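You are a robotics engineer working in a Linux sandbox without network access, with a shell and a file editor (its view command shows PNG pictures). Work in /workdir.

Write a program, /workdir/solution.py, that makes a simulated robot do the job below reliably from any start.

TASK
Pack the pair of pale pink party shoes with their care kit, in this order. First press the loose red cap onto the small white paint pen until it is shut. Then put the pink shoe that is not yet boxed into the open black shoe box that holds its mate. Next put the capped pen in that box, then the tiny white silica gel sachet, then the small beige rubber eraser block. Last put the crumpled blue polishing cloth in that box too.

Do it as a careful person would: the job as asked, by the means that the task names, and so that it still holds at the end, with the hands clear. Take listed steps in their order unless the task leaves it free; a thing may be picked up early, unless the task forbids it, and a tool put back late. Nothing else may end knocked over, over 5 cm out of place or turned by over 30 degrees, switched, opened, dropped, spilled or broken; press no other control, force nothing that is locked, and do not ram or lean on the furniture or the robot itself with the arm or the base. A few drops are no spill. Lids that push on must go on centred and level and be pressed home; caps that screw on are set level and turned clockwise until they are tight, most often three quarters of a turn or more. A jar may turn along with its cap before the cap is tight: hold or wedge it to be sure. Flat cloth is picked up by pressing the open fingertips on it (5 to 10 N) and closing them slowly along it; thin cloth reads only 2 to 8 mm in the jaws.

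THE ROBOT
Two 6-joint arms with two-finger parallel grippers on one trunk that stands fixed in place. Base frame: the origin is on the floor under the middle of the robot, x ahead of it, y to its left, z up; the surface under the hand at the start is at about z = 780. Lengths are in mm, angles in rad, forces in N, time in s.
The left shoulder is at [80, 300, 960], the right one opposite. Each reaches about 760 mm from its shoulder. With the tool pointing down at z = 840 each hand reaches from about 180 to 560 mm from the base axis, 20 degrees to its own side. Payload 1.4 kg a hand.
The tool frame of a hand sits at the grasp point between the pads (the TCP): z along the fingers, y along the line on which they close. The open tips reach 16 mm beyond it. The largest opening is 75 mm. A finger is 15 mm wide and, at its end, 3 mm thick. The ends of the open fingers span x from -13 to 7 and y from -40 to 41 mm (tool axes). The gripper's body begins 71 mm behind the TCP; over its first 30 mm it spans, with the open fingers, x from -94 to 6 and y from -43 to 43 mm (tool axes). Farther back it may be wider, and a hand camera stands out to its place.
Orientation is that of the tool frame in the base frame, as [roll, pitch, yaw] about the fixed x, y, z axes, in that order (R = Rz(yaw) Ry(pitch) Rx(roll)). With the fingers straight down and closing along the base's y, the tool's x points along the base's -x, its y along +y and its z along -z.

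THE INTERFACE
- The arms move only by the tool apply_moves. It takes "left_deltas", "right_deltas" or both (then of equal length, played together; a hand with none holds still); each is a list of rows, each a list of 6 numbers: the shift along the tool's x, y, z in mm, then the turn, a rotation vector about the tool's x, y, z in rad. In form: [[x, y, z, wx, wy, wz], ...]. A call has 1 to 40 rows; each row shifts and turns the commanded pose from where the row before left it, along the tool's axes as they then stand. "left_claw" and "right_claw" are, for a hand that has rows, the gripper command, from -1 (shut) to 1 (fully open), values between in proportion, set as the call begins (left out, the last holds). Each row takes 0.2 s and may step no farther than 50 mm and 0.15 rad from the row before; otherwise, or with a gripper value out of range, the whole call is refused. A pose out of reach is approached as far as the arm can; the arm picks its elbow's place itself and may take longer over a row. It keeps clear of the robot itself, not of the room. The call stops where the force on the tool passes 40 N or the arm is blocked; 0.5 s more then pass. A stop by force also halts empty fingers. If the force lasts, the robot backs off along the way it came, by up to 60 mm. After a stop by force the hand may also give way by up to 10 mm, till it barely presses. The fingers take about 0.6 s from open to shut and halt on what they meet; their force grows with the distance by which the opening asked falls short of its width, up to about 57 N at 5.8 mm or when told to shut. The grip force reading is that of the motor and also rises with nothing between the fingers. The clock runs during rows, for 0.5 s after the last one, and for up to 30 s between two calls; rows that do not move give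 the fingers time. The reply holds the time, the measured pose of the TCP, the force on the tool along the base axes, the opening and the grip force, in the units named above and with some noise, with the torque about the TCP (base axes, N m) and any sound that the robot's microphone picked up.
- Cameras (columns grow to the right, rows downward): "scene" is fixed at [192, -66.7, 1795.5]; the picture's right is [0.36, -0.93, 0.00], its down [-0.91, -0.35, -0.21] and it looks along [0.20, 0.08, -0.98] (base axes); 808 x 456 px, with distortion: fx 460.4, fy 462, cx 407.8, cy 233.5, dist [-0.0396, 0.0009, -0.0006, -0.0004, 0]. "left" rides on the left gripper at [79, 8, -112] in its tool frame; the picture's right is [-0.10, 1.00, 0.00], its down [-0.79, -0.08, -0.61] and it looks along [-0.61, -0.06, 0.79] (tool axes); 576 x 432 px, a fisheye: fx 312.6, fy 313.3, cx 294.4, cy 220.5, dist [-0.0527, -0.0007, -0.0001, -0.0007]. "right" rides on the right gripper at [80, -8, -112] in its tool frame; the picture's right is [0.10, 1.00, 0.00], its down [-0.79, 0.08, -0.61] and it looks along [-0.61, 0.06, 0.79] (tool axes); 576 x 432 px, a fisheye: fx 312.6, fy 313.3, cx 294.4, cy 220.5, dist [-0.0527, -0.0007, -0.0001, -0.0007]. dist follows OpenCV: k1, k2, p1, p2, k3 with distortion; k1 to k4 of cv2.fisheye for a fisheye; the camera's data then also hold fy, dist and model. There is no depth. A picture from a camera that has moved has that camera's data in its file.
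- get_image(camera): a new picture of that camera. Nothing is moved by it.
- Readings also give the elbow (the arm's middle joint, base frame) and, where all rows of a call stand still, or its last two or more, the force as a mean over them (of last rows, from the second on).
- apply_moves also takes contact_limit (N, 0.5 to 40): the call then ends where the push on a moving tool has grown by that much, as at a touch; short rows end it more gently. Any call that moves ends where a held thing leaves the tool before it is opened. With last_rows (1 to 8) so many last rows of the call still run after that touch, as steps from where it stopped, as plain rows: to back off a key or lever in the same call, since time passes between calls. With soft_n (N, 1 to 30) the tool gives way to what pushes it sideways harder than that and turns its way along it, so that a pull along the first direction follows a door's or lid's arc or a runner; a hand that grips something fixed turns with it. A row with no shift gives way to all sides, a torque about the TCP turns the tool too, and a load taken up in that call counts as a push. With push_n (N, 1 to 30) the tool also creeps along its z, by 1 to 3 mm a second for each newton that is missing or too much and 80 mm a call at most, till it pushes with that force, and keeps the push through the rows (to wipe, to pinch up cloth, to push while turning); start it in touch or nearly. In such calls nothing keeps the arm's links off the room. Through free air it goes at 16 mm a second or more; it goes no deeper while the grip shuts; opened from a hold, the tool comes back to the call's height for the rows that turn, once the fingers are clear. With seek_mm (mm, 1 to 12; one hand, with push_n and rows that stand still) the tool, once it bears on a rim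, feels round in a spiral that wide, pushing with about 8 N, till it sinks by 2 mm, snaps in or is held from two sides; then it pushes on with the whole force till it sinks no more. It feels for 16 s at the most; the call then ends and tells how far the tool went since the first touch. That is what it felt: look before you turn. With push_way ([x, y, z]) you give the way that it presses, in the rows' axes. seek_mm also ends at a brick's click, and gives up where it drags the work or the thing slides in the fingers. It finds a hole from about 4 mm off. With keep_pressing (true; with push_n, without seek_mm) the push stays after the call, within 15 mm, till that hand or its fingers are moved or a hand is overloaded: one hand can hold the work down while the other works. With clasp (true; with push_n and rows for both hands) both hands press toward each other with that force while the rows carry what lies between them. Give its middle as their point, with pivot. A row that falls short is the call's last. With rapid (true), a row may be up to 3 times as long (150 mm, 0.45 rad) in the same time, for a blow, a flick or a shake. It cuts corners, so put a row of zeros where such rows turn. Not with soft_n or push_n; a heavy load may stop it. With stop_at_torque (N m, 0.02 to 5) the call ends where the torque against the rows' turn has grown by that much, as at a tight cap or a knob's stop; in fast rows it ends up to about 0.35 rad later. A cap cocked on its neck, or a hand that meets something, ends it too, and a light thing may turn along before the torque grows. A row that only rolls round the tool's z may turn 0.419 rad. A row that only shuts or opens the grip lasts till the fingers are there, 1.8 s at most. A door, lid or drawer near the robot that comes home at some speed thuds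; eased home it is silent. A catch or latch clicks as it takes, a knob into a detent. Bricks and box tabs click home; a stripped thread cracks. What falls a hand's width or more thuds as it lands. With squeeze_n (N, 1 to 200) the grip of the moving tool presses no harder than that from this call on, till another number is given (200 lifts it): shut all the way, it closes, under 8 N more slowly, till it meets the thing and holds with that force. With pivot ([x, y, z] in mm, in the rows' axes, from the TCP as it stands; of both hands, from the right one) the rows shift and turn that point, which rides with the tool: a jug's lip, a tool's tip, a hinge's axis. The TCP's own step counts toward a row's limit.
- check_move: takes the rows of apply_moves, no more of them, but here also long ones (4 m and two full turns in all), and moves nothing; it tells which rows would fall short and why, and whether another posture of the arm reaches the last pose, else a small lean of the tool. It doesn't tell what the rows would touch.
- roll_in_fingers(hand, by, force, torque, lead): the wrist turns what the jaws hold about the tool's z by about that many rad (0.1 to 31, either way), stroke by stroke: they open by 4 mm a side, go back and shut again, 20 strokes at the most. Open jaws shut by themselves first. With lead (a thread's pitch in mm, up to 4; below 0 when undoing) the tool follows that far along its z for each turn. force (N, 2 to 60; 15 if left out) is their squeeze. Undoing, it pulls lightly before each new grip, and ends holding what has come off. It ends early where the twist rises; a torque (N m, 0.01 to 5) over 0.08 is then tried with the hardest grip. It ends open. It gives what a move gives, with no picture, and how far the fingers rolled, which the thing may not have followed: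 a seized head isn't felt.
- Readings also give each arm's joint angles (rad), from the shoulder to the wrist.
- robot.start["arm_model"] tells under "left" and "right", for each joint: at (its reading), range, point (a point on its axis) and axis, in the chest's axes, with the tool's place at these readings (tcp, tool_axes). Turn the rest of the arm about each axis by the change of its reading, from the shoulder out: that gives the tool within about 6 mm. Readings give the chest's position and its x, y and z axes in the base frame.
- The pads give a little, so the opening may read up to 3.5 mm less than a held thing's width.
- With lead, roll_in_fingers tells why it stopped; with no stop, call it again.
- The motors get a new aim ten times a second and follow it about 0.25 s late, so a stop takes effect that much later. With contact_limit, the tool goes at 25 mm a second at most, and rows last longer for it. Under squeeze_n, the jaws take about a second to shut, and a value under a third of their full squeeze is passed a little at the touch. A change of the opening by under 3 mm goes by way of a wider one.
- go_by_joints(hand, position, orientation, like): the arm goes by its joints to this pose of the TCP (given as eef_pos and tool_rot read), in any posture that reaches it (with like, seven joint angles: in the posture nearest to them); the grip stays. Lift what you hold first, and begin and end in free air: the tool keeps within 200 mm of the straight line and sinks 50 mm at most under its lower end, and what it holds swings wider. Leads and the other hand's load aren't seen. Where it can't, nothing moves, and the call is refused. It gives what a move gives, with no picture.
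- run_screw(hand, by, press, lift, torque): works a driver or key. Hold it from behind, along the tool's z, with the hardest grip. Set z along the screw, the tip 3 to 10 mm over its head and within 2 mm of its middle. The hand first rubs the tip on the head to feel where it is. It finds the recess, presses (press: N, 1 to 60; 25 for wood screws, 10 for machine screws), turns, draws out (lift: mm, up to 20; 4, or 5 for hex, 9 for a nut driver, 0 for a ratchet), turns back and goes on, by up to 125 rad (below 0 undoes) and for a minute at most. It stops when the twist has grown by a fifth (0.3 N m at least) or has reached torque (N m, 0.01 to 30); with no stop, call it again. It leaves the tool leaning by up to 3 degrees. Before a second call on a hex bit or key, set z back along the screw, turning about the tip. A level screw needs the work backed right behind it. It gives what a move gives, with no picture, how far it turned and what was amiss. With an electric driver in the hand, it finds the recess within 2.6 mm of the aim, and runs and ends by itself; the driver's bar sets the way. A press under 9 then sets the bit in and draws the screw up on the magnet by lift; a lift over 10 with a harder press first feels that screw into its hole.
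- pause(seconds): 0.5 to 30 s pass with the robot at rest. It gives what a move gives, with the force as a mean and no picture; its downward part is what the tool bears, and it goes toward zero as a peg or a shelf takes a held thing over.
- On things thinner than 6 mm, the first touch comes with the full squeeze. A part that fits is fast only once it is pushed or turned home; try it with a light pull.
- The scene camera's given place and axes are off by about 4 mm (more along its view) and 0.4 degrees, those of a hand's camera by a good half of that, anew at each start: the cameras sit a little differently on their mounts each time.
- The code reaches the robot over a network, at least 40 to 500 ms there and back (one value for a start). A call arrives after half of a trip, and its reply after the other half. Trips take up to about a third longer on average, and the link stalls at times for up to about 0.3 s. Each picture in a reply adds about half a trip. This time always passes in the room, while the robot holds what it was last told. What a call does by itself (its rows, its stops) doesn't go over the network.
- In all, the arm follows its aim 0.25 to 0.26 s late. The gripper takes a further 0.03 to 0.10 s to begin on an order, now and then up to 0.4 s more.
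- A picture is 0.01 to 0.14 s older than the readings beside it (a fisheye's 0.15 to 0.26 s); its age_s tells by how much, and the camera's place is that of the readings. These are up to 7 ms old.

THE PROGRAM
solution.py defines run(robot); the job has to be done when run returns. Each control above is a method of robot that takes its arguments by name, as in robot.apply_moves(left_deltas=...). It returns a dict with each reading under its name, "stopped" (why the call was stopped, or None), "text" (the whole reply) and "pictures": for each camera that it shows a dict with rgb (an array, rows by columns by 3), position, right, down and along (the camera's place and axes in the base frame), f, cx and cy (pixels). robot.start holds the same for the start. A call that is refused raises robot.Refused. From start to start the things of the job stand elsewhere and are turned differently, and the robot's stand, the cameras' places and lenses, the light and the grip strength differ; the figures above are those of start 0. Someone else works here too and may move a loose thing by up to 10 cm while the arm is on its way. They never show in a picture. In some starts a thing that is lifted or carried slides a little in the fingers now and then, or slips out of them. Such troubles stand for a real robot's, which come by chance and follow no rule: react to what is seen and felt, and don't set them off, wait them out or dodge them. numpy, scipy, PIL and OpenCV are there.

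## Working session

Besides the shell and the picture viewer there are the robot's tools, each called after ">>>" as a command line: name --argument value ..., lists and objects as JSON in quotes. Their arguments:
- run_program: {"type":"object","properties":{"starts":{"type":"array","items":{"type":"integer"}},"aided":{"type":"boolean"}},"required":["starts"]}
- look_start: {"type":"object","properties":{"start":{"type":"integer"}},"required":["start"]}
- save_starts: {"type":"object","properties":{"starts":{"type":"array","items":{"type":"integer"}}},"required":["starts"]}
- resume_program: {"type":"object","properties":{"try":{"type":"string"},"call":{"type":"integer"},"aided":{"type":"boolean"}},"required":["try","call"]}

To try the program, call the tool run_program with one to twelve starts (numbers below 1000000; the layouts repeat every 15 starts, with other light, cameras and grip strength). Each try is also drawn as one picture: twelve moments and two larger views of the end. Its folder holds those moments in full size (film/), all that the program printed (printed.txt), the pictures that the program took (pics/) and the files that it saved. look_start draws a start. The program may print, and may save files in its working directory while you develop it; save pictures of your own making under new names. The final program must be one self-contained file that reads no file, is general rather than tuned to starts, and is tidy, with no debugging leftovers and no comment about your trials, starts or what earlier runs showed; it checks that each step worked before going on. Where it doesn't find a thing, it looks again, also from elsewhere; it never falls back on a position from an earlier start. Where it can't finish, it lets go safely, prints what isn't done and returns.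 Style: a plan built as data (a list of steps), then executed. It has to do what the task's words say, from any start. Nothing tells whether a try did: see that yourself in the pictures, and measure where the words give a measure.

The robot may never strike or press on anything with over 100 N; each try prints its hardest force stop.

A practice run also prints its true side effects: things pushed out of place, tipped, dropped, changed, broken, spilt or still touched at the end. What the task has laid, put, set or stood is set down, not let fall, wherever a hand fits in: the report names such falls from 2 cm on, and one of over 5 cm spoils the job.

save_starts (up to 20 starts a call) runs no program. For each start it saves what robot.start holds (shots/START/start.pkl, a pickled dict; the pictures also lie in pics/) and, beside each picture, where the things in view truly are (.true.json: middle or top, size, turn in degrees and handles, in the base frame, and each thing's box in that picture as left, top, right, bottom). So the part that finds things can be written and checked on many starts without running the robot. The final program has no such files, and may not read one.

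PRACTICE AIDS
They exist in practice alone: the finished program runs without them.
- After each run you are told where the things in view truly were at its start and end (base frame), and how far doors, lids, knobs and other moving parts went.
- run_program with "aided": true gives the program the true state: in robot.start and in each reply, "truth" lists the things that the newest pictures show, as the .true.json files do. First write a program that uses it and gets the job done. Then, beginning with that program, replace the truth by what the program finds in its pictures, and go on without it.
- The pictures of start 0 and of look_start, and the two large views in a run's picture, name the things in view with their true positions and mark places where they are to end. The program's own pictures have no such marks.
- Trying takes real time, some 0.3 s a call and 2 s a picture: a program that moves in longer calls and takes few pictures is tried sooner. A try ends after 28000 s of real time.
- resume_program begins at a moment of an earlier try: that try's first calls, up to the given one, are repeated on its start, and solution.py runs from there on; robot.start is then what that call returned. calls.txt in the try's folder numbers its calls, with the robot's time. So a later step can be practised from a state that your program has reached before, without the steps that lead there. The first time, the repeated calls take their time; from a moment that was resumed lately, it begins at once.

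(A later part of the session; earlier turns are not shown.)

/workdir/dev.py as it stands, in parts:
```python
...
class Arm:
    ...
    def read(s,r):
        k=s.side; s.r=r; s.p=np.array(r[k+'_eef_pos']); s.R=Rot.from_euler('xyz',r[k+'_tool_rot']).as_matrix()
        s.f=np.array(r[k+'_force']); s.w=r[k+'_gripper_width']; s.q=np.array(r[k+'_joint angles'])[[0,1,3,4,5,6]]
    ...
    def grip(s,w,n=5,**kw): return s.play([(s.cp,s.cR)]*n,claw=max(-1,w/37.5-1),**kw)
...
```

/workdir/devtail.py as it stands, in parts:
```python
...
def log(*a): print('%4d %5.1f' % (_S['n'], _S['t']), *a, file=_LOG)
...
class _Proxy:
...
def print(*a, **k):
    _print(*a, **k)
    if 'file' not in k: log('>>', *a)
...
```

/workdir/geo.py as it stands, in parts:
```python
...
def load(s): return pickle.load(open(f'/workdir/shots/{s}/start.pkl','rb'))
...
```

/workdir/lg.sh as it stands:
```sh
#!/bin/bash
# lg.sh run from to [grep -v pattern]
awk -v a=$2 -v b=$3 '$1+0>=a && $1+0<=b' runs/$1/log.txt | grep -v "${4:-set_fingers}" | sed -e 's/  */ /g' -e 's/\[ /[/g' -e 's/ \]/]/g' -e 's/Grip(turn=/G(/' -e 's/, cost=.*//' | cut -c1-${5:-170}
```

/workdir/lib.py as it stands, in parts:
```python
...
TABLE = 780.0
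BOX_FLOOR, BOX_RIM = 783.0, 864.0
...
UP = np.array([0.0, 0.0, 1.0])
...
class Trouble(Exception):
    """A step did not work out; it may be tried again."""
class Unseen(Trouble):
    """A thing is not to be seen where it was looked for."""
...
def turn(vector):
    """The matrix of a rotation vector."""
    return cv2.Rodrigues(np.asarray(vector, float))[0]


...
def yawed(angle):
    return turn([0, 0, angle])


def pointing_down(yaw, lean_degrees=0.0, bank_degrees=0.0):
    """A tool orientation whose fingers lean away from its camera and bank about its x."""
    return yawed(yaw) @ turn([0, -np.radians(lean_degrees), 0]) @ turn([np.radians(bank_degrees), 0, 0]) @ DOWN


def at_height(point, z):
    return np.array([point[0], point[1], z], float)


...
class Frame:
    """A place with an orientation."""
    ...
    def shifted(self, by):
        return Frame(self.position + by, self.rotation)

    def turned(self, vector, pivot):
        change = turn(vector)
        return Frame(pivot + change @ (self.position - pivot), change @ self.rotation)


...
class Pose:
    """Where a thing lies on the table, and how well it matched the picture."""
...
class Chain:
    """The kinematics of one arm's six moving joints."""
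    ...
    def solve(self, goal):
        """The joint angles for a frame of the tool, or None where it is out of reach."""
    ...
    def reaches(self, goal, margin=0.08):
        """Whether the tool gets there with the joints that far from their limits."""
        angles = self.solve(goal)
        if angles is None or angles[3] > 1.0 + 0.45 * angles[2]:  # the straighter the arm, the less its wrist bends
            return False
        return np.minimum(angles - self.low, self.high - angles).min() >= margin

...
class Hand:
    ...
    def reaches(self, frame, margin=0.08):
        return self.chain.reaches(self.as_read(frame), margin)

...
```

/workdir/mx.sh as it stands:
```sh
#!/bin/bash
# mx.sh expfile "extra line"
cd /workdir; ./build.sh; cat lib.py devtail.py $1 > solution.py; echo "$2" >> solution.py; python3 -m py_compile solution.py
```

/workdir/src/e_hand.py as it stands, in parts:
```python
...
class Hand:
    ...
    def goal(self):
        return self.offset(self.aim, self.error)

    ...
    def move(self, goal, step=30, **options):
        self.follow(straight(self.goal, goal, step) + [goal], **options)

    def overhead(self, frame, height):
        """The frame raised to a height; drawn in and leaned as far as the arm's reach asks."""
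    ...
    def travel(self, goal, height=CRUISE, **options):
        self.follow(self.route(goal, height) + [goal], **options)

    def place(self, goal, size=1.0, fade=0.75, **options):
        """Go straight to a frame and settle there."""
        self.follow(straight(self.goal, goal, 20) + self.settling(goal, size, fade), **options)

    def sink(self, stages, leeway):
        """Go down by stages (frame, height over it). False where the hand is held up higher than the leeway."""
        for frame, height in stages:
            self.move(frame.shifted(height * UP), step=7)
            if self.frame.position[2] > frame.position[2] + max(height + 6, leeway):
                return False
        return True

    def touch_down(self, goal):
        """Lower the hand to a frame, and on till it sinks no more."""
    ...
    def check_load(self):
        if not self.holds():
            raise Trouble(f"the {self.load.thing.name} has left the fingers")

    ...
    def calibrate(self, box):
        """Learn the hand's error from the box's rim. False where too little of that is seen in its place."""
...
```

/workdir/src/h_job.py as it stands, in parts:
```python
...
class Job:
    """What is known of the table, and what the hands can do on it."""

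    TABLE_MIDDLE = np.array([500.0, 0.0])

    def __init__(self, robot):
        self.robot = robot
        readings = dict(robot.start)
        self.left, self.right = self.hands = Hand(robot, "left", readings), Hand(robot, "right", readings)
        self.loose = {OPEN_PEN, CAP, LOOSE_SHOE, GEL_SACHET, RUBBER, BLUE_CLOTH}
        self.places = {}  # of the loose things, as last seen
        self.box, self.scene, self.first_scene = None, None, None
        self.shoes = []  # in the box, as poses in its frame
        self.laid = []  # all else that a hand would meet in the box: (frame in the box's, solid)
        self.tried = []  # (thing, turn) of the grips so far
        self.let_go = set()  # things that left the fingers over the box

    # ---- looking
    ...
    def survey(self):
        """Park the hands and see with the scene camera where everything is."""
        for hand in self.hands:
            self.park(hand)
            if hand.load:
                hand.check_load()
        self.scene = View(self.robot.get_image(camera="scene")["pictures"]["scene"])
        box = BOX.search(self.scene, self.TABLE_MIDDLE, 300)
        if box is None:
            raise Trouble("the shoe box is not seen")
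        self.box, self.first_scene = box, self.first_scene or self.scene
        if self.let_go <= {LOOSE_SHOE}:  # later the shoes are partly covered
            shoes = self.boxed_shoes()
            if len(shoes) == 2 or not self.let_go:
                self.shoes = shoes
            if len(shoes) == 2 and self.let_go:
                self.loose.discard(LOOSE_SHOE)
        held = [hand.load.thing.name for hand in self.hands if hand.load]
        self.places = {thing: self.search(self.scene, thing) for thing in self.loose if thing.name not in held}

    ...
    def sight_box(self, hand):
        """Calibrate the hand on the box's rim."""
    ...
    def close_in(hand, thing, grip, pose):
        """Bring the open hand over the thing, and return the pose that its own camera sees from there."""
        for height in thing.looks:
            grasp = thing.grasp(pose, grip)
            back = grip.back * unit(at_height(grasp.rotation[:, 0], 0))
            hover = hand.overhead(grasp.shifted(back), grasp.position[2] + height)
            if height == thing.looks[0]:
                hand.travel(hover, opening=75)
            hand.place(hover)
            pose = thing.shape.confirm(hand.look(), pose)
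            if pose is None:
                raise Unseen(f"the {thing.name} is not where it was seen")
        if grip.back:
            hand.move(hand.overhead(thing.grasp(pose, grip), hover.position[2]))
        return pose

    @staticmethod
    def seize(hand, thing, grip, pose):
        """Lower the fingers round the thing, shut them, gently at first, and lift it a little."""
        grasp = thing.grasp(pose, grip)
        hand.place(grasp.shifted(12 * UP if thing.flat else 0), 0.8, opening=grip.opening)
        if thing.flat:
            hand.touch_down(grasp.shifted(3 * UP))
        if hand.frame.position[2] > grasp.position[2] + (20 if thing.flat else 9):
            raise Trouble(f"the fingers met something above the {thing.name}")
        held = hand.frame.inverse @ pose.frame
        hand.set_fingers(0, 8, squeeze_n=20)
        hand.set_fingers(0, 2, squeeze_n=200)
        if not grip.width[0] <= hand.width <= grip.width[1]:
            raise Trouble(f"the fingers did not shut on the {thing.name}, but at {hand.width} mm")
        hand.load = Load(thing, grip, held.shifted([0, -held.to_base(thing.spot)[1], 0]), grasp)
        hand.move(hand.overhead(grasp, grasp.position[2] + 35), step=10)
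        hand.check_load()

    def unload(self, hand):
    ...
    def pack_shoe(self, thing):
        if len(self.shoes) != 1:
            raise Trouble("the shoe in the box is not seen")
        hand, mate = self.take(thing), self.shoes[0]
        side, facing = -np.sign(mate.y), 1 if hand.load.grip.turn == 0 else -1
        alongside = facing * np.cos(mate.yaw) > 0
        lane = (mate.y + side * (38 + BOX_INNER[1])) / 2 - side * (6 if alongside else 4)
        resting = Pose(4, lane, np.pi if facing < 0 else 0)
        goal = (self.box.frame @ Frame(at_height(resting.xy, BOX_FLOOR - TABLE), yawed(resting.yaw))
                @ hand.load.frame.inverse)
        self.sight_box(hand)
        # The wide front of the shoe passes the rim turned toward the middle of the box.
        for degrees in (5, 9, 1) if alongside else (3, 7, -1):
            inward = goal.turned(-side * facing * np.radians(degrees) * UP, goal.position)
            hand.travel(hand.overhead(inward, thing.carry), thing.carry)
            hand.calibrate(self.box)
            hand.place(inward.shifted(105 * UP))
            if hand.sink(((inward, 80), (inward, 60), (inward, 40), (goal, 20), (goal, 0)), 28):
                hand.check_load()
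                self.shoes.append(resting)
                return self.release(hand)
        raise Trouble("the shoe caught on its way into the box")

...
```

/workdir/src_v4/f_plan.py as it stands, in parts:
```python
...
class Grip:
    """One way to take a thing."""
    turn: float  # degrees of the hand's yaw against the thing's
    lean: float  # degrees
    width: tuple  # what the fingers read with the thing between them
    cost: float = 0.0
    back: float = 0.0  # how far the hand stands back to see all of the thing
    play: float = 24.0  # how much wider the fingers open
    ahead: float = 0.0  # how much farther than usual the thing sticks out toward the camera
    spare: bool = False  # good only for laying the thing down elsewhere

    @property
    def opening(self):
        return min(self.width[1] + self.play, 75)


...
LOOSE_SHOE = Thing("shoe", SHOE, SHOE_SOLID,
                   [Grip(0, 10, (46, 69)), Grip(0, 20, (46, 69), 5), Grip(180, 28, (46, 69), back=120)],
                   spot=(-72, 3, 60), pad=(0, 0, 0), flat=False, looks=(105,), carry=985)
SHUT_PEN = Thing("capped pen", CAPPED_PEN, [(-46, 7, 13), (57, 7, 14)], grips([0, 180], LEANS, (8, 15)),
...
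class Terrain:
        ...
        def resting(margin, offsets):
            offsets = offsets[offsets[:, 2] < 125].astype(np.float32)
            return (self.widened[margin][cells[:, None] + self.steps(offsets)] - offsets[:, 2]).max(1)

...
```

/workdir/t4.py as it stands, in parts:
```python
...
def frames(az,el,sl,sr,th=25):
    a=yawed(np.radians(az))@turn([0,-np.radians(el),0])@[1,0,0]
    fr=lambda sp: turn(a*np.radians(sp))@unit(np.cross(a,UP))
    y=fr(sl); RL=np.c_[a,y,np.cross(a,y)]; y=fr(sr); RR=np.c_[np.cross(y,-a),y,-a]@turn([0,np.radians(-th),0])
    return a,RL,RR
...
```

```bash
cd /workdir; cat src/b_view.py
```

```text
# ---------------------------------------------------------------- pictures

class View:
    """A picture with its camera, and maps (0 to 1) of the colours that matter."""

    def __init__(self, picture, hidden=()):
        self.position = np.array(picture["position"], float)
        self.axes = np.array([picture["right"], picture["down"], picture["along"]], float)
        self.focal = np.array([picture["f"], picture["fy"]])
        self.centre = np.array([picture["cx"], picture["cy"]])
        self.dist = np.array(picture["dist"], float)
        self.fisheye = picture["model"] == "fisheye"
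        self.rgb = cv2.GaussianBlur(np.asarray(picture["rgb"], np.float32), (0, 0), 0.6)
        self.clear = np.ones(self.rgb.shape[:2], np.float32)
        for part in hidden:
            cv2.fillConvexPoly(self.clear, cv2.convexHull(self.pixels(part).astype(np.int32)), 0)
        # Colours are told against the table top's, which takes out the camera's cast and gain.
        log = np.log(self.rgb + 6)
        tone = np.dstack([log[..., 0] - log[..., 1], log[..., 1] - log[..., 2], log.mean(2)])
        like_table = cv2.inRange(tone, (0.12, 0.04, 4.3), (0.42, 0.42, 9.0)) > 0
        table = np.median(tone[like_table][::5], 0) if like_table.sum() > 500 else (0.25, 0.17, 4.9)
        self.redder, self.yellower, self.lighter = cv2.split((tone - table).astype(np.float32))

    def carried(self, old, new):
        """This picture as if the hand that took it had been at the new frame instead of the old."""
        view, change = copy.copy(self), new @ old.inverse
        view.position, view.axes = change.to_base(self.position), self.axes @ change.rotation.T
        return view

    def pixels(self, points):
        q = (np.asarray(points, float) - self.position) @ self.axes.T
        k = self.dist
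        if self.fisheye:
            radius = np.maximum(np.hypot(q[..., 0], q[..., 1]), 1e-9)
            angle = np.arctan2(radius, q[..., 2])
            bent = angle * np.polyval([k[3], k[2], k[1], k[0], 1], angle ** 2)
            xy = q[..., :2] * (bent / radius)[..., None]
        else:
            x, y = q[..., 0] / q[..., 2], q[..., 1] / q[..., 2]
            r2 = x * x + y * y
            gain = np.polyval([k[4], k[1], k[0], 1], r2)
            xy = np.stack([x * gain + 2 * k[2] * x * y + k[3] * (r2 + 2 * x * x),
                           y * gain + 2 * k[3] * x * y + k[2] * (r2 + 2 * y * y)], -1)
        return xy * self.focal + self.centre

    @staticmethod
    def at(image, pixels):
        return cv2.remap(image, pixels.astype(np.float32), None, cv2.INTER_LINEAR)

    def sample(self, image, points):
        """The image's values at a two-dimensional array of points."""
        return self.at(image, self.pixels(points))

    def cast(self, points, z):
        """Where points appear on the level plane at height z."""
        rays = points - self.position
        return self.position + rays * ((z - self.position[2]) / rays[..., 2:])

    def changed_from(self, earlier):
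        """A map of where this picture differs from an earlier one of the same fixed camera."""
        change = (abs(self.redder - earlier.redder) + abs(self.yellower - earlier.yellower)
                  + 0.3 * abs(self.lighter - earlier.lighter)) * earlier.lit
        return cv2.dilate(ramp(cv2.blur(change, (5, 5)), 0.1, 0.16), np.ones((5, 5), np.uint8))

    @cached_property
    def lit(self):
        return ramp(self.lighter, -0.85, -0.55) * self.clear

    @cached_property
    def white(self):
        return (ramp(-self.redder, 0.07, 0.17) * ramp(-self.yellower, -0.04, 0.03)
                * ramp(self.lighter, -0.5, -0.2) * self.clear)

    @cached_property
    def grey(self):
        return ramp(-self.redder, 0.11, 0.19) * ramp(self.lighter, -1.15, -0.85) * self.clear

    @cached_property
    def red(self):
        return ramp(self.redder, 0.15, 0.5) * ramp(self.rgb[..., 0] - self.rgb[..., 1], 10, 25) * self.clear

    @cached_property
    def reddish(self):
        """Unlike red, this falls to a half at the true edge of a red thing."""
        return ramp(self.redder, 0.05, 0.75) * ramp(self.rgb[..., 0] - self.rgb[..., 1], 5, 20)

    @cached_property
    def blue(self):
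        return (ramp(-self.redder, 0.35, 0.6) * ramp(-self.yellower, 0.3, 0.55)
                * ramp(self.rgb[..., 2] - self.rgb[..., 0], 15, 30) * self.clear)

    @cached_property
    def bluish(self):
        return ramp(-self.redder - self.yellower, 0.5, 0.65) * self.lit

    @cached_property
    def khaki(self):
        return ramp(-self.redder, 0.05, 0.13) * ramp(self.yellower - self.redder, 0.14, 0.22) * self.lit

    @cached_property
    def tan(self):
        return (ramp(self.yellower - 0.8 * self.redder, 0.04, 0.11) * ramp(self.redder, -0.19, -0.12)
                * ramp(-self.yellower, -0.6, -0.45) * self.lit)

    @cached_property
    def pink(self):
        return ramp(-self.yellower, 0.05, 0.11) * ramp(self.yellower, -0.45, -0.3) * self.lit

    @cached_property
    def covered(self):
        """All that is not the bare table top."""
        along, across = self.yellower + 0.4 * self.redder, self.redder - 0.25 * self.yellower
        return self.clear - ramp(-abs(along - 0.03), -0.2, -0.15) * ramp(-abs(across), -0.09, -0.06) * self.lit


def grid(centre, reach, step, z):
    """A square of points on the level plane at height z."""
    ticks = np.arange(-reach, reach + 0.1, step)
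    x, y = np.meshgrid(centre[0] + ticks, centre[1] + ticks, indexing="ij")
    return np.stack([x, y, np.full_like(x, z)], -1)


def band(stations, step, inner=None, margin=0.0):
    """Points on a strip given by stations (along, half width, height).

    With inner, only the border from that far outside the strip up to margin is given.
    """
    along, half, height = np.array(stations, float).T
    u, v = np.meshgrid(np.arange(along[0] - margin + step / 2, along[-1] + margin, step),
                       (np.arange(-200, 200) + 0.5) * step)
    outside = np.maximum(abs(v) - np.interp(u, along, half), np.maximum(along[0] - u, u - along[-1]))
    keep = outside <= 0 if inner is None else (outside > inner) & (outside <= margin)
    return np.stack([u[keep], v[keep], np.interp(u[keep], along, height)], -1)


class Shape:
    """A thing's looks, as parts (colour, weight, points in the thing's frame).

    A part counts with its weight times the share of its points in sight that have the colour.
    """

    def __init__(self, parts, height, step, yaws_degrees, good):
        self.parts, self.z, self.step, self.good = parts, TABLE + height, step, good
        self.yaws = np.radians(yaws_degrees)
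        self.radius = max(np.linalg.norm(points - [0, 0, height], axis=1).max() for _, _, points in parts)

    def scores(self, view, poses):
        x, y, yaw = np.asarray(poses, float).T[..., None]
        total = 0
        for colour, weight, points in self.parts:
            u, v, w = points.T
            placed = np.stack(np.broadcast_arrays(x + u * np.cos(yaw) - v * np.sin(yaw),
                                                  y + u * np.sin(yaw) + v * np.cos(yaw), TABLE + w), -1)
            uv = view.pixels(placed)
            in_sight = np.maximum(view.at(view.clear, uv).mean(1), 0.6)
            total = total + weight * view.at(getattr(view, colour), uv).mean(1) / in_sight
        return total

    def refine(self, view, pose):
        """Climb to the best match nearby, in ever finer steps."""
        moves = block(*[(0, -1, 1)] * 3) * [1, 1, 1.5 / self.radius if len(self.yaws) > 1 else 0]
        best, step, score = np.array([pose.x, pose.y, pose.yaw]), self.step, 0
        for _ in range(30):
            scores = self.scores(view, best + moves * step)
            pick = scores.argmax()
            best, score = best + moves[pick] * step, scores[pick]
            if pick == 0:
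                step /= 2
                if step < self.step / 10:
                    break
        return Pose(best[0], best[1], wrap(best[2]), float(score))

    def search(self, view, centre, reach, allowed=None, yaws=None):
        """The best match within reach of centre, or None where there is no good one."""
        slant = np.linalg.norm(view.position - at_height(centre, self.z)) / (view.position[2] - self.z)
        size = int(min(slant, 2.5) * self.radius / self.step) + 1
        plane = grid(centre, (int(reach / self.step) + size) * self.step, self.step, self.z)
        plans = {colour: view.sample(getattr(view, colour), plane) for colour, _, _ in self.parts}
        places = plane[size:-size, size:-size]
        barred = 0 if allowed is None else 9 * ~allowed(places)
        found = []
        for yaw in self.yaws if yaws is None else yaws:
            kernels = {colour: np.zeros((2 * size + 1,) * 2, np.float32) for colour in plans}
            for colour, weight, points in self.parts:
                seen = view.cast(Pose(*centre[:2], yaw).to_base(points), self.z)[:, :2] - centre[:2]
                cells = np.clip(np.rint(seen / self.step).astype(int) + size, 0, 2 * size)
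                np.add.at(kernels[colour], tuple(cells.T), weight / len(points))
            scores = sum(cv2.matchTemplate(plans[c], kernels[c], cv2.TM_CCORR) for c in plans) - barred
            found.append(Pose(*places.reshape(-1, 3)[scores.argmax(), :2], yaw, scores.max()))
        found.sort(key=lambda pose: -pose.score)
        found = [pose for pose in (self.refine(view, pose) for pose in found[:3])
                 if pose.score >= self.good and (allowed is None or allowed(grid(pose.xy, 0, 1, self.z)).all())]
        return max(found, key=lambda pose: pose.score, default=None)

    def confirm(self, view, pose):
        """The thing's pose as this picture shows it, or None where it is no longer about there."""
        turns = (-10, 0, 10) if len(self.yaws) > 1 else (0,)
        return self.search(view, pose.xy, 24, yaws=pose.yaw + np.radians(turns))


class RedCylinder(Shape):
    """The looks of the cap. From near by, its outline tells its distance too."""

    def __init__(self, ends, *parts, **options):
        super().__init__(*parts, **options)
        axis = unit(np.subtract(*ends))
        ring = [turn(axis * angle) @ [0, 6.9, 0] for angle in np.arange(0, 2 * np.pi, 0.16)]
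        self.rims = np.vstack([np.add(end, ring) for end in ends])

    def outline_score(self, view, red, pose):
        """How much redder the picture is just inside the outline than just outside it."""
        hull = cv2.convexHull(view.pixels(pose.to_base(self.rims)).astype(np.float32))[:, 0]
        hull = np.vstack([hull, hull[:1]])
        run = np.r_[0, np.linalg.norm(np.diff(hull, axis=0), axis=1).cumsum()]
        points = np.stack([np.interp(np.linspace(0, run[-1], 81)[:-1], run, values) for values in hull.T], -1)
        outward = (np.roll(points, -1, 0) - np.roll(points, 1, 0))[:, ::-1] * [1, -1]
        outward *= 1.5 / np.linalg.norm(outward, axis=1, keepdims=True)
        return float((view.at(red, (points - outward)[None]) - view.at(red, (points + outward)[None])).mean())

    def confirm(self, view, pose):
        rough = super().confirm(view, pose)
        if rough is None:
            return None
        red, turning = cv2.GaussianBlur(view.reddish, (0, 0), 0.8), 0.05 * (len(self.yaws) > 1)

        def posed(values):
            return Pose(*values[:2], rough.yaw + turning * values[3], rise=values[2])

        def fit_from(rise):
            start = np.r_[view.cast(at_height(rough.xy, self.z), self.z + rise)[:2], rise, 0]
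            options = dict(xatol=0.1, fatol=1e-4, initial_simplex=start + 1.5 * np.eye(5, 4, -1))
            return minimize(lambda values: -self.outline_score(view, red, posed(values)), start,
                            method="Nelder-Mead", options=options)

        best = min(map(fit_from, (-12, -4, 4, 12, 20)), key=lambda fit: fit.fun)
        return replace(posed(best.x), score=-best.fun) if -best.fun > 0.45 else None


class BluePatch:
    """The looks of the cloth. Its pose is the nearest point that lies well inside it."""

    STEP = 3

    def patch(self, view, centre, reach, z):
        """A level plane's points, and which of them the largest blue patch covers."""
        plane = grid(centre, reach, self.STEP, z)
        _, labels = cv2.connectedComponents((view.sample(view.blue, plane) > 0.5).astype(np.uint8))
        areas = np.bincount(labels.ravel())[1:] * self.STEP ** 2
        return plane, labels == (areas.argmax() + 1 if areas.max(initial=0) > 1200 else -1)

    def search(self, view, centre, reach, allowed=None):
        plane, covered = self.patch(view, centre, reach, TABLE + 12)
        if allowed is not None:
            covered &= allowed(plane)
        if not covered.any():
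            return None
        depth = cv2.distanceTransform(covered.astype(np.uint8), cv2.DIST_L2, 5) * self.STEP
        merit = (np.interp(depth, (0, 12, 30, 90), (-40, 12, 30, 36))
                 - np.interp(plane[..., 0], (0, 660, 1000), (0, 60, 330)))
        return Pose(*plane[covered][merit[covered].argmax(), :2], 0, 1)

    @staticmethod
    def confirm(view, pose):
        return pose if view.sample(view.blue, grid(pose.xy, 21, 3, TABLE + 8)).mean() > 0.25 else None


def oblong(length, width, height):
    return [(-length / 2, width / 2, height), (length / 2, width / 2, height)]


def column(inner, outer, heights):
    """Level rings stacked on one another."""
    disc = band(oblong(2 * outer, 2 * outer, 0), outer / 4)
    radii = np.linalg.norm(disc, axis=1)
    return np.vstack([disc[(radii >= inner) & (radii <= outer)] + [0, 0, height] for height in heights])


def ahead_of(along, points):
    return points[points[:, 0] > along]


PEN_BODY = [(-45.5, 6.2, 6.2), (24.5, 6.2, 6.2)]
PEN_NECK = [(24.5, 3.5, 6.2), (39, 3.5, 6.2)]
PEN_NIB = [(39, 1.3, 6.2), (46, 1.3, 6.2)]
PEN_CAP = [(24.5, 6.9, 6.9), (56.5, 6.9, 6.9)]
INSOLE = [(-110, 17, 62), (-98, 23, 61), (-72, 25, 55), (-38, 22, 37), (-18, 25, 25), (4, 31, 14), (25, 22, 10)]
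VAMP = [(42, 32, 28), (85, 20, 20), (122, 3, 12)]
RIM = oblong(*2 * (BOX_INNER + BOX_WALL), BOX_RIM - TABLE)
ALL_ROUND, HALF_ROUND = np.arange(0, 360, 8), np.arange(0, 180, 12)

PEN = Shape([("white", 0.85, band(PEN_BODY, 2)), ("white", 0.12, band(PEN_NECK, 2)),
             ("red", 0.06, band(PEN_NIB, 1)), ("white", -0.7, band(PEN_BODY + PEN_NECK, 2, 0, 7)),
             ("covered", -0.4, band(PEN_BODY, 3, 4, 12))],
            height=6, step=2, yaws_degrees=ALL_ROUND, good=0.5)
CAPPED_PEN = Shape([("white", 0.65, band(PEN_BODY, 2)), ("red", 0.45, band(PEN_CAP, 2)),
                    ("white", -0.5, band(PEN_BODY + PEN_CAP, 2, 0, 7)),
                    ("covered", -0.4, band(PEN_BODY + PEN_CAP, 3, 4, 12))],
                   height=6, step=2, yaws_degrees=ALL_ROUND, good=0.55)
STANDING_CAP = RedCylinder([(0, 0, 0), (0, 0, 32)],
                           [("red", 1.3, column(0, 7, np.linspace(0, 32, 7))),
                            ("red", -0.9, column(9, 14, (-6, 4, 16, 28, 38))),
                            ("covered", -0.4, column(16, 24, (16,)))],
                           height=16, step=2, yaws_degrees=[0], good=0.6)
LYING_CAP = RedCylinder([(16, 0, 6.9), (-16, 0, 6.9)],
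                        [("red", 1, band(oblong(32, 14, 7), 2)), ("red", -0.9, band(oblong(32, 14, 7), 2, 2, 8)),
                         ("covered", -0.2, band(oblong(32, 14, 7), 3, 6, 15))],
                        height=7, step=2, yaws_degrees=HALF_ROUND, good=0.35)
SACHET = Shape([("white", 0.8, band(oblong(46, 23, 3), 2)), ("bluish", 0.6, band(oblong(46, 23, 3), 2)),
                ("white", -0.7, band(oblong(46, 23, 3), 2, 0, 8)),
                ("covered", -0.4, band(oblong(46, 23, 3), 3, 3, 15))],
               height=3, step=2, yaws_degrees=HALF_ROUND, good=0.58)
ERASER = Shape([("khaki", 1, band(oblong(56, 40, 12), 3)), ("khaki", -0.9, band(oblong(56, 40, 12), 3, 0, 9))],
               height=12, step=3, yaws_degrees=HALF_ROUND, good=0.5)
SHOE = Shape([("tan", 0.65, band(INSOLE, 4)), ("tan", -0.6, ahead_of(-85, band(INSOLE, 4, 0, 12))),
              ("pink", 0.35, band(VAMP, 4)), ("pink", -0.3, ahead_of(50, band(VAMP, 4, 2, 14))),
              ("tan", -0.3, band(VAMP, 8))],
             height=35, step=5, yaws_degrees=ALL_ROUND, good=0.35)
BOXED_SHOE = Shape([("tan", 0.75, band(INSOLE, 4)), ("tan", -0.6, ahead_of(-85, band(INSOLE, 4, 0, 12))),
                    ("tan", -0.4, band(VAMP, 6)), ("grey", -0.25, band(VAMP, 6)),
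                    ("grey", 0.25, ahead_of(50, band(VAMP, 4, 2, 14)))],
                   height=35, step=5, yaws_degrees=ALL_ROUND, good=0.3)
CLOTH = BluePatch()
BOX = Shape([("grey", 1, band(RIM, 4, -12, 0)), ("grey", -0.8, band(RIM, 4, 0, 12)), ("grey", 0.3, band(RIM, 16))],
            height=BOX_RIM - TABLE, step=5, yaws_degrees=np.arange(-40, 41, 4), good=0.6)
```

```bash
cd /workdir; rm -rf src_v5; cp -r src src_v5; python3 - <<'EOF'
import re
def sub(path, old, new):
    s=open(path).read(); assert s.count(old)==1,(path,old,s.count(old)); open(path,'w').write(s.replace(old,new))

sub('src/e_hand.py','''    def sink(self, stages, leeway):
        """Go down by stages (frame, height over it). False where the hand is held up higher than the leeway."""
        for frame, height in stages:
            self.move(frame.shifted(height * UP), step=7)
            if self.frame.position[2] > frame.position[2] + max(height + 6, leeway):
                return False
        return True
''','''    def sink(self, frames, leeway):
        """Go down through these frames. False where the hand is held up, higher than the leeway over the last."""
        for frame in frames:
            self.move(frame, step=6)
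            if self.frame.position[2] > max(frame.position[2] + 8, frames[-1].position[2] + leeway):
                return False
        return True
''')

sub('src/f_plan.py','''    ahead: float = 0.0  # how much farther than usual the thing sticks out toward the camera
''','''    ahead: float = 0.0  # how much farther than usual the thing sticks out toward the camera
    asides: tuple = (0,)  # shifts along the thing's y at which the fingers try in turn to get past it
''')
sub('src/f_plan.py','''                   [Grip(0, 10, (46, 69)), Grip(0, 20, (46, 69), 5), Grip(180, 28, (46, 69), back=120)],
''','''                   [Grip(0, lean, (46, 69), cost, asides=(0, 5, -5)) for lean, cost in ((10, 0), (20, 5))]
                   + [Grip(180, 28, (46, 69), back=120, asides=(2.5, 7, -3))],
''')

sub('src/h_job.py','''                raise Unseen(f"the {thing.name} is not where it was seen")
        if grip.back:
            hand.move(hand.overhead(thing.grasp(pose, grip), hover.position[2]))
        return pose

    @staticmethod
    def seize(hand, thing, grip, pose):
        """Lower the fingers round the thing, shut them, gently at first, and lift it a little."""
        grasp = thing.grasp(pose, grip)
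        hand.place(grasp.shifted(12 * UP if thing.flat else 0), 0.8, opening=grip.opening)
        if thing.flat:
            hand.touch_down(grasp.shifted(3 * UP))
        if hand.frame.position[2] > grasp.position[2] + (20 if thing.flat else 9):
            raise Trouble(f"the fingers met something above the {thing.name}")
        held = hand.frame.inverse @ pose.frame
''','''                raise Unseen(f"the {thing.name} is not where it was seen")
        return pose

    @staticmethod
    def straddle(hand, thing, grip, pose):
        """Lower the open fingers round the thing, and return the grasp at which they got down."""
        for aside in grip.asides:
            grasp = thing.grasp(pose, grip).shifted(aside * pose.frame.rotation[:, 1])
            if len(grip.asides) > 1:
                hand.move(hand.overhead(grasp, hand.goal.position[2]))
            hand.place(grasp.shifted(12 * UP if thing.flat else 0), 0.8, opening=grip.opening)
            if thing.flat:
                hand.touch_down(grasp.shifted(3 * UP))
            if hand.frame.position[2] < grasp.position[2] + (20 if thing.flat else 9):
                return grasp
            hand.move(hand.overhead(hand.frame, hand.frame.position[2] + 40), step=10)
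        raise Trouble(f"the fingers met something above the {thing.name}")

    def seize(self, hand, thing, grip, pose):
        """Shut the fingers on the thing, gently at first, and lift it a little."""
        grasp = self.straddle(hand, thing, grip, pose)
        held = hand.frame.inverse @ pose.frame
''')

s=open('src/h_job.py').read()
a=s.index("        resting = Pose(4, lane"); b=s.index("                hand.check_load()\n                self.shoes.append")
s=s[:a]+'''        resting = Pose(8 - 4 * facing, lane, np.pi if facing < 0 else 0)
        shoe = self.box.frame @ Frame(at_height(resting.xy, BOX_FLOOR - TABLE), yawed(resting.yaw))
        goal, (toeward, across, _) = shoe @ hand.load.frame.inverse, shoe.rotation.T
        self.sight_box(hand)
        for inward in (5, 9, 1) if alongside else (3, 7, -1):
            way = [goal.turned(-np.radians(side * facing * inward * share * UP + pitch * across), goal.position)
                   .shifted(height * UP + ahead * toeward) for height, ahead, pitch, share in self.SHOE_WAY]
            hand.travel(hand.overhead(goal, thing.carry), thing.carry)
            hand.calibrate(self.box)
            hand.place(way[0])
            if hand.sink(way[1:], 28):
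'''+s[b:]
s=s.replace('''    TABLE_MIDDLE = np.array([500.0, 0.0])
''','''    TABLE_MIDDLE = np.array([500.0, 0.0])
    # The shoe goes in heel first along a slant, so that a dangling strap trails and is not stood on its end.
    # Its wide front passes the rim turned toward the middle of the box.
    # Stages: height, shift toward the toe, degrees of toe up, share of that turn.
    SHOE_WAY = ((125, 70, 20, 0), (88, 70, 20, 0), (64, 30, 20, 1), (42, -8, 20, 1), (34, -8, 8, 1),
                (18, -2, 2, 0), (0, 0, 0, 0))
''')
open('src/h_job.py','w').write(s)
EOF
cat > exp3.py <<'EOF'
_last = {}
_note = _Proxy.note
def _keep(s, r):
    _note(s, r)
    for t in r.get('truth', []):
        c = t.get('centre', t.get('top'))
        if t['name'] == 'right party shoe': _last['shoe'] = np.array(c)
        if t['name'] == 'ankle strap' and 'shoe' in _last and abs(c[1] - _last['shoe'][1]) < 50 and 'corners' in t: _last['strap'] = np.array(t['corners'] + [c])
_Proxy.note = _keep
REPEATS = 3
_rel2 = Job.release
def _again(job, hand):
    s = _last.get('strap', np.zeros((1, 3)))
    log('TRIAL down: shoe', _S['truth']['shoe'], 'box', _S['truth']['box'], 'strap lowest', s[s[:, 2].argmin()], 'real %d' % (_time.time() - _T0))
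    _S['rep'] = _S.get('rep', 0) + 1
    if _S['rep'] >= REPEATS or 0 < s[:, 2].min() < 782: return _rel2(job, hand)
    job.shoes.pop()
    hand.move(hand.goal.shifted(110 * UP), step=10)
    job.pack_shoe(LOOSE_SHOE)
def EXPERIMENT(job):
    Job.release = _again
    job.pack_shoe(LOOSE_SHOE)
    job.survey()
EOF
./mx.sh exp3.py "RESUME=('029_start51',68); REPEATS=4"
```

```text
(no output)
```

>>> resume_program --try "029_start51" --call 68 --aided true

```text
start 51: the program crashed; ended at 222 s after 29 calls; force stops 0; side effects: shoe right is still touched; shoe right chain is still touched; picture: runs/043_start51/film.png
truly, at the start (base frame, mm): paint pen middle [345.0, 138.0, 786.0], turned -88.0 degrees; right party shoe middle [399.0, -249.0, 836.0], turned 88.0 degrees; open shoe box top [411.0, -57.0, 783.0], turned -92.0 degrees; silica gel sachet middle [328.0, 201.0, 781.0], turned 96.0 degrees; crepe eraser middle [378.0, 83.0, 788.0], turned 160.0 degrees; polishing cloth middle [700.0, -207.0, 788.0], its own corners [[702.0, -128.0, 803.0], [617.0, -239.0, 781.0], [664.0, -252.0, 791.0], [763.0, -201.0, 799.0]], 94% lying open; pink right shoe ankle chain middle [444.0, -281.0, 831.0], turned to 0.0 degrees (shut -70.0, open 70.0); short end of the ankle strap middle [499.0, -263.0, 871.0]; shoe brush middle [372.0, -379.0, 796.0], turned 19.0 degrees; hollow toe form middle [346.0, -247.0, 801.0], turned 88.0 degrees; ankle strap middle [501.0, -233.0, 827.0]; worn insole middle [398.0, -413.0, 790.0], its own corners [[316.0, -395.0, 793.0], [298.0, -439.0, 790.0], [489.0, -403.0, 791.0], [494.0, -385.0, 786.0]], 100% lying open; foam half insole middle [523.0, -295.0, 784.0], its own corners [[474.0, -261.0, 783.0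], [454.0, -299.0, 784.0], [575.0, -330.0, 784.0], [589.0, -292.0, 784.0]], 100% lying open; suede brush middle [464.0, -436.0, 790.0], turned 16.0 degrees; pink left shoe ankle chain middle [355.0, -119.0, 831.0], turned to 0.0 degrees (shut -70.0, open 70.0); ankle strap middle [336.0, -109.0, 847.0]
truly, at the end (base frame, mm): paint pen middle [419.0, 126.0, 787.0], turned 94.0 degrees; right party shoe middle [360.0, -21.0, 944.0], turned 88.0 degrees; silica gel sachet middle [328.0, 201.0, 781.0], turned 96.0 degrees; crepe eraser middle [378.0, 83.0, 788.0], turned 160.0 degrees; polishing cloth middle [700.0, -207.0, 788.0], its own corners [[702.0, -128.0, 803.0], [617.0, -239.0, 781.0], [664.0, -252.0, 791.0], [763.0, -201.0, 799.0]], 94% lying open; short end of the ankle strap middle [469.0, -29.0, 945.0]; pink right shoe ankle chain middle [399.0, -49.0, 931.0], turned to -70.0 degrees (shut -70.0, open 70.0); lid of the front GOLD EU 36 box middle [339.0, 502.0, 938.0], turned -89.0 degrees; shoe box middle [408.0, -57.0, 822.0], turned -91.0 degrees; tissue paper middle [388.0, -56.0, 792.0], its own corners [[275.0, 27.0, 801.0], [273.0, -138.0, 784.0], [536.0, -140.0, 784.0], [439.0, 25.0, 838.0]], 92% lying open; tissue plug middle [432.0, -102.0, 799.0]; hollow toe form middle [455.0, -105.0, 806.0], turned -95.0 degrees; left party shoe middle [401.0, -100.0, 838.0], turned -95.0 degrees; hollow toe form middle [299.0, -19.0, 929.0], turned 88.0 degrees; shoe box middle [339.0, 502.0, 910.0], turned -89.0 degrees; short end of the ankle strap middle [302.0, -78.0, 870.0]
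truly, parts that move: pink right shoe ankle chain turns from -70 (shut) to 70 (open) degrees: 0 at the start, -70 to 0 on the way, -70 at the end; pink left shoe ankle chain turns from -70 (shut) to 70 (open) degrees: 0 at the start, 0 to 0.4 on the way, 0.4 at the end
Traceback (most recent call last):
  File "solution.py", line 1673, in run
    if EXPERIMENT: EXPERIMENT(job)
                   ~~~~~~~~~~^^^^^
  File "solution.py", line 1700, in EXPERIMENT
    job.pack_shoe(LOOSE_SHOE)
    ~~~~~~~~~~~~~^^^^^^^^^^^^
  File "solution.py", line 1503, in pack_shoe
    return self.release(hand)
           ~~~~~~~~~~~~^^^^^^
  File "solution.py", line 1697, in _again
    job.pack_shoe(LOOSE_SHOE)
    ~~~~~~~~~~~~~^^^^^^^^^^^^
  File "solution.py", line 1504, in pack_shoe
    raise Trouble("the shoe caught on its way into the box")
<run_path>.Trouble: the shoe caught on its way into the box
```

```bash
cd /workdir; ./lg.sh 043_start51 68 200 "set_fingers\|travel\|calibrate" 190 | head -90
```

```text
 69 159.6 T shoe [283 -221 1019 90 26] 
 71 163.3 T shoe [409 -24 976 87 5] 
 73 167.1 T shoe [357 -19 987 88 15] 
 73 167.1 T mate [403 -95 838 -97 0] 
 73 167.1 place r [435.8 -9.3 966.2] lag [11. 3.2 -3.3] [0.9 -2.5 0.] w 56.4
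 74 169.6 T shoe [350 -24 946 88 19] 
 74 169.6 move r [427.5 -14.7 920.1] lag [2.7 -2.2 -12.4] [-1.3 0.4 0.] w 56.4
 75 172.3 T shoe [386 -25 930 91 17] 
 75 172.3 move r [466.7 -12. 905.7] lag [1.9 1.7 -2.8] [-0.3 -0.8 -0.2] w 56.4
 76 174.0 T shoe [408 -22 905 91 14] 
 76 174.0 move r [494.1 -5.1 889.3] lag [-8.7 9.8 2.8] [1.7 -3.7 -0.3] w 56.4
 77 175.4 T shoe [410 -23 898 90 6] 
 77 175.4 move r [473.5 -20.4 869.9] lag [-29.3 -5.5 -8.6] [-1.8 2.7 -0.1] w 56.4
 78 177.1 T shoe [393 -26 864 87 4] 
 78 177.1 T mate [401 -98 838 -95 0] 
 78 177.1 move r [475.9 -15.5 868.4] lag [-20.9 -0.8 5.9] [0.1 -0.3 0.] w 56.4
 79 178.9 T shoe [391 -27 851 87 4] 
 79 178.9 move r [473.6 -15.7 857.6] lag [-21.2 -1. 13.1] [0.7 -0.3 -0.2] w 56.4
 79 178.9 sink True
 79 178.9 TRIAL down: shoe [391. -27. 851. 87. 4.] box [411. -57. 783. -92. 0.] strap lowest [536. -5. 786.] real 139
 80 182.4 T shoe [387 -28 950 87 6] 
 80 182.4 T box [408 -57 783 -91 0] 
 80 182.4 move r [470. -18. 956.4] lag [-24.8 -3.3 1.9] [-0.9 0.3 -0.1] w 56.4
 81 185.9 T shoe [256 -214 1032 90 25] 
 83 189.6 T shoe [382 -25 989 88 5] 
 85 193.4 T shoe [323 -25 1005 89 17] 
 85 193.4 place r [402.2 -14. 980.4] lag [-22.6 -1.5 10.9] [-0.4 -1.2 -0.2] w 56.4
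 86 195.8 T shoe [323 -24 961 89 18] 
 86 195.8 move r [402.5 -13. 935.7] lag [-22.3 -0.5 3.2] [-1.1 -0.3 -0.2] w 56.4
 87 198.5 T shoe [360 -28 945 92 17] 
 87 198.5 move r [440.8 -13.7 919.4] lag [-24. 0. 10.9] [-0. -1. -0.3] w 56.4
 87 198.5 sink False
 88 201.0 T shoe [381 -29 992 88 5] 
 90 204.8 T shoe [322 -27 1006 89 17] 
 90 204.8 place r [401.3 -15.5 980.6] lag [-23.5 -3. 11.1] [-0.4 -1.1 0.1] w 56.4
 91 207.2 T shoe [324 -25 961 89 18] 
 91 207.2 move r [402.8 -13.4 935.3] lag [-22. -0.9 2.8] [-1. -0.2 0.1] w 56.4
 92 209.9 T shoe [360 -34 945 96 17] 
 92 209.9 move r [440.3 -13.2 919.6] lag [-24.5 0.5 11.1] [-0. -1.1 -0.] w 56.4
 92 209.9 sink False
 93 212.3 T shoe [383 -28 991 88 5] 
 95 216.2 T shoe [323 -26 1005 89 17] 
 95 216.2 place r [402.8 -14. 981.2] lag [-22. -1.5 11.7] [-0.1 -1.4 -0.1] w 56.4
 96 218.7 T shoe [324 -25 960 89 18] 
 96 218.7 move r [403. -13.8 934.8] lag [-21.8 -1.3 2.3] [-1.1 -0.3 -0.2] w 56.4
 97 221.3 T shoe [360 -21 944 88 17] 
 97 221.3 move r [440.9 -11.7 919.4] lag [-23.9 2. 10.9] [0. -1.1 0.1] w 56.4
 97 221.3 sink False
 97 221.3 Traceback (most recent call last):
```

```bash
cd /workdir; cat > t25.py <<'EOF'
from lib import *
import pickle
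st=pickle.load(open('shots/51/start.pkl','rb')); ch=Chain(st,'right')
print(ch.low,ch.high)
for y in (-15,35):
  for x,z in ((425,968),(425,931),(465,907),(503,885),(503,877),(495,843),(513,885)):
    out=[]
    for lean in range(0,30,3):
        f=Frame(np.array([x,y,z],float),pointing_down(0,lean)); a=ch.solve(f)
        out.append('%d:%s'%(lean,'--' if a is None else '%.2f%s'%(a[3]-(1+.45*a[2]),'' if ch.reaches(f,0.02) else '*')))
    print(x,y,z,*out, np.round(a,2))
EOF
python3 t25.py; ./lg.sh 041_start51 68 200 "set_fingers\|travel\|calibrate\|move r" 200 | head -24
```

```text
[-2.58309 -1.53589  0.3     -1.53589  0.03491 -2.05949] [3.01942 2.05949 3.05433 1.53589 3.10669 2.05949]
425 -15 968 0:-- 3:-- 6:-- 9:-- 12:0.18* 15:0.01* 18:-0.13 21:-0.26 24:-0.38 27:-0.49 [0.71 0.55 1.19 1.04 1.87 0.66]
425 -15 931 0:-- 3:-- 6:0.19* 9:0.02* 12:-0.13 15:-0.26 18:-0.38 21:-0.49 24:-0.60 27:-0.71 [0.71 0.55 1.33 0.89 1.87 0.66]
465 -15 907 0:-- 3:-- 6:-- 9:-- 12:0.08* 15:-0.12 18:-0.28 21:-0.42 24:-0.55 27:-0.68 [0.66 0.69 1.21 0.87 1.85 0.6 ]
503 -15 885 0:-- 3:-- 6:-- 9:-- 12:-- 15:-- 18:-0.05 21:-0.26 24:-0.44 27:-0.59 [0.61 0.84 1.03 0.88 1.83 0.56]
503 -15 877 0:-- 3:-- 6:-- 9:-- 12:-- 15:0.26* 18:-0.11 21:-0.31 24:-0.48 27:-0.63 [0.61 0.84 1.06 0.85 1.83 0.56]
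495 -15 843 0:-- 3:-- 6:-- 9:-- 12:0.01* 15:-0.22 18:-0.40 21:-0.56 24:-0.70 27:-0.83 [0.62 0.84 1.2  0.71 1.84 0.57]
513 -15 885 0:-- 3:-- 6:-- 9:-- 12:-- 15:-- 18:0.22* 21:-0.15 24:-0.35 27:-0.52 [0.6  0.88 0.95 0.91 1.83 0.55]
425 35 968 0:-- 3:-- 6:-- 9:-- 12:-- 15:-- 18:-- 21:0.13* 24:-0.05 27:-0.20 [0.79 0.74 0.87 1.19 1.9  0.74]
425 35 931 0:-- 3:-- 6:-- 9:-- 12:-- 15:0.14* 18:-0.05 21:-0.20 24:-0.33 27:-0.45 [0.79 0.71 1.06 1.02 1.9  0.74]
465 35 907 0:-- 3:-- 6:-- 9:-- 12:-- 15:-- 18:-- 21:-0.03 24:-0.23 27:-0.39 [0.74 0.86 0.9  1.02 1.88 0.68]
503 35 885 0:-- 3:-- 6:-- 9:-- 12:-- 15:-- 18:-- 21:-- 24:-- 27:-0.20 [0.69 1.06 0.63 1.08 1.86 0.63]
503 35 877 0:-- 3:-- 6:-- 9:-- 12:-- 15:-- 18:-- 21:-- 24:0.02* 27:-0.26 [0.69 1.05 0.68 1.04 1.86 0.63]
495 35 843 0:-- 3:-- 6:-- 9:-- 12:-- 15:-- 18:-- 21:-0.14 24:-0.36 27:-0.53 [0.7  1.   0.89 0.87 1.87 0.64]
513 35 885 0:-- 3:-- 6:-- 9:-- 12:-- 15:-- 18:-- 21:-- 24:-- 27:-0.03 [0.68 1.15 0.44 1.17 1.86 0.62]
 73 166.3 place r [412.9 -3.7 967.9] lag [5.8 -0.7 -1.6] [0.4 -1.5 -0.2] w 56.4
 73 166.3 TRIAL 3 drag real 50 free [123. 18. -63.] box [411. -57. 822.]
 74 168.6 TRIAL at [88, 80, 22, 6] shoe [335. -14. 950.] strap [124. 25. -66.] lowest [460. -7. 809.] lag [3.6 -1.5 -11.8]
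 75 172.4 TRIAL at [42, 8, 22, 0] shoe [399. -17. 892.] strap [115. 20. -54.] lowest [466. 1. 786.] lag [5.6 7.1 -15.5]
 76 175.9 TRIAL at [20, 0, 5] shoe [398. -22. 880.] strap [117. 15. -50.] lowest [465. 2. 786.] lag [-4. -4.6 -4.5]
 77 178.0 TRIAL at [0] shoe [397. -22. 871.] strap [122. 15. -52.] lowest [465. 3. 787.] lag [-2. -5. 1.3]
 79 184.2 place r [401.3 -6.7 965.8] lag [-5.7 -0.7 -3.7] [-0.9 -0.4 -0.1] w 56.4
 79 184.2 TRIAL 0 drag real 223 free [122. 18. -115.] box [409. -57. 822.]
 80 186.5 TRIAL at [88, 80, 22, 6] shoe [333. -13. 984.] strap [124. 17. -113.] lowest [432. -8. 804.] lag [-4.8 0.2 -8.3]
 81 190.6 TRIAL at [42, 8, 22, 0] shoe [403. -21. 933.] strap [94. 18. -94.] lowest [431. -6. 805.] lag [6. 6.1 1.5]
 82 194.0 TRIAL at [20, 0, 5] shoe [393. -22. 882.] strap [134. 16. -58.] lowest [485. -13. 787.] lag [-9.5 -3. -12.2]
 83 196.1 TRIAL at [0] shoe [392. -23. 872.] strap [136. 17. -52.] lowest [484. -12. 787.] lag [-7.5 -3.3 0.5]
 85 202.2 place r [403.1 -3.4 970.1] lag [-4. -2.4 0.6] [-0.3 -1.1 -0.] w 56.0
 85 202.2 TRIAL 5 drag real 351 free [125. 19. -113.] box [409. -57. 822.]
 86 204.5 TRIAL at [88, 80, 22, 6] shoe [332. -12. 984.] strap [121. 16. -113.] lowest [426. -9. 802.] lag [-5.9 -2.2 -8.6]
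 87 208.5 TRIAL at [42, 8, 22, 0] shoe [403. -14. 924.] strap [91. 16. -88.] lowest [426. -7. 805.] lag [4.1 8. -15.9]
 88 212.0 TRIAL at [20, 0, 5] shoe [392. -18. 888.] strap [102. 14. -58.] lowest [427. -4. 807.] lag [-10.1 -3.3 -10.7]
 89 214.1 TRIAL at [0] shoe [391. -18. 872.] strap [102. 16. -50.] lowest [427. -2. 798.] lag [-8.7 -2.7 0.2]
 91 220.2 place r [406.3 2.6 970.8] lag [-0.9 1.6 1.3] [0.3 -1.9 0.3] w 56.0
 91 220.2 TRIAL 7 drag real 499 free [129. 22. -106.] box [409. -57. 822.]
 92 222.4 TRIAL at [88, 80, 22, 6] shoe [333. -9. 983.] strap [121. 19. -113.] lowest [448. 10. 786.] lag [-5.1 -1.5 -8.6]
 93 226.5 TRIAL at [42, 8, 22, 0] shoe [402. -14. 922.] strap [110. 21. -94.] lowest [459. 5. 786.] lag [1.1 5.5 -20.2]
 94 230.0 TRIAL at [20, 0, 5] shoe [393. -16. 887.] strap [119. 18. -64.] lowest [458. 7. 786.] lag [-9.4 -2.1 -10.8]
 95 232.0 TRIAL at [0] shoe [391. -17. 872.] strap [122. 18. -54.] lowest [458. 8. 787.] lag [-8.5 -2.7 -0.2]
```

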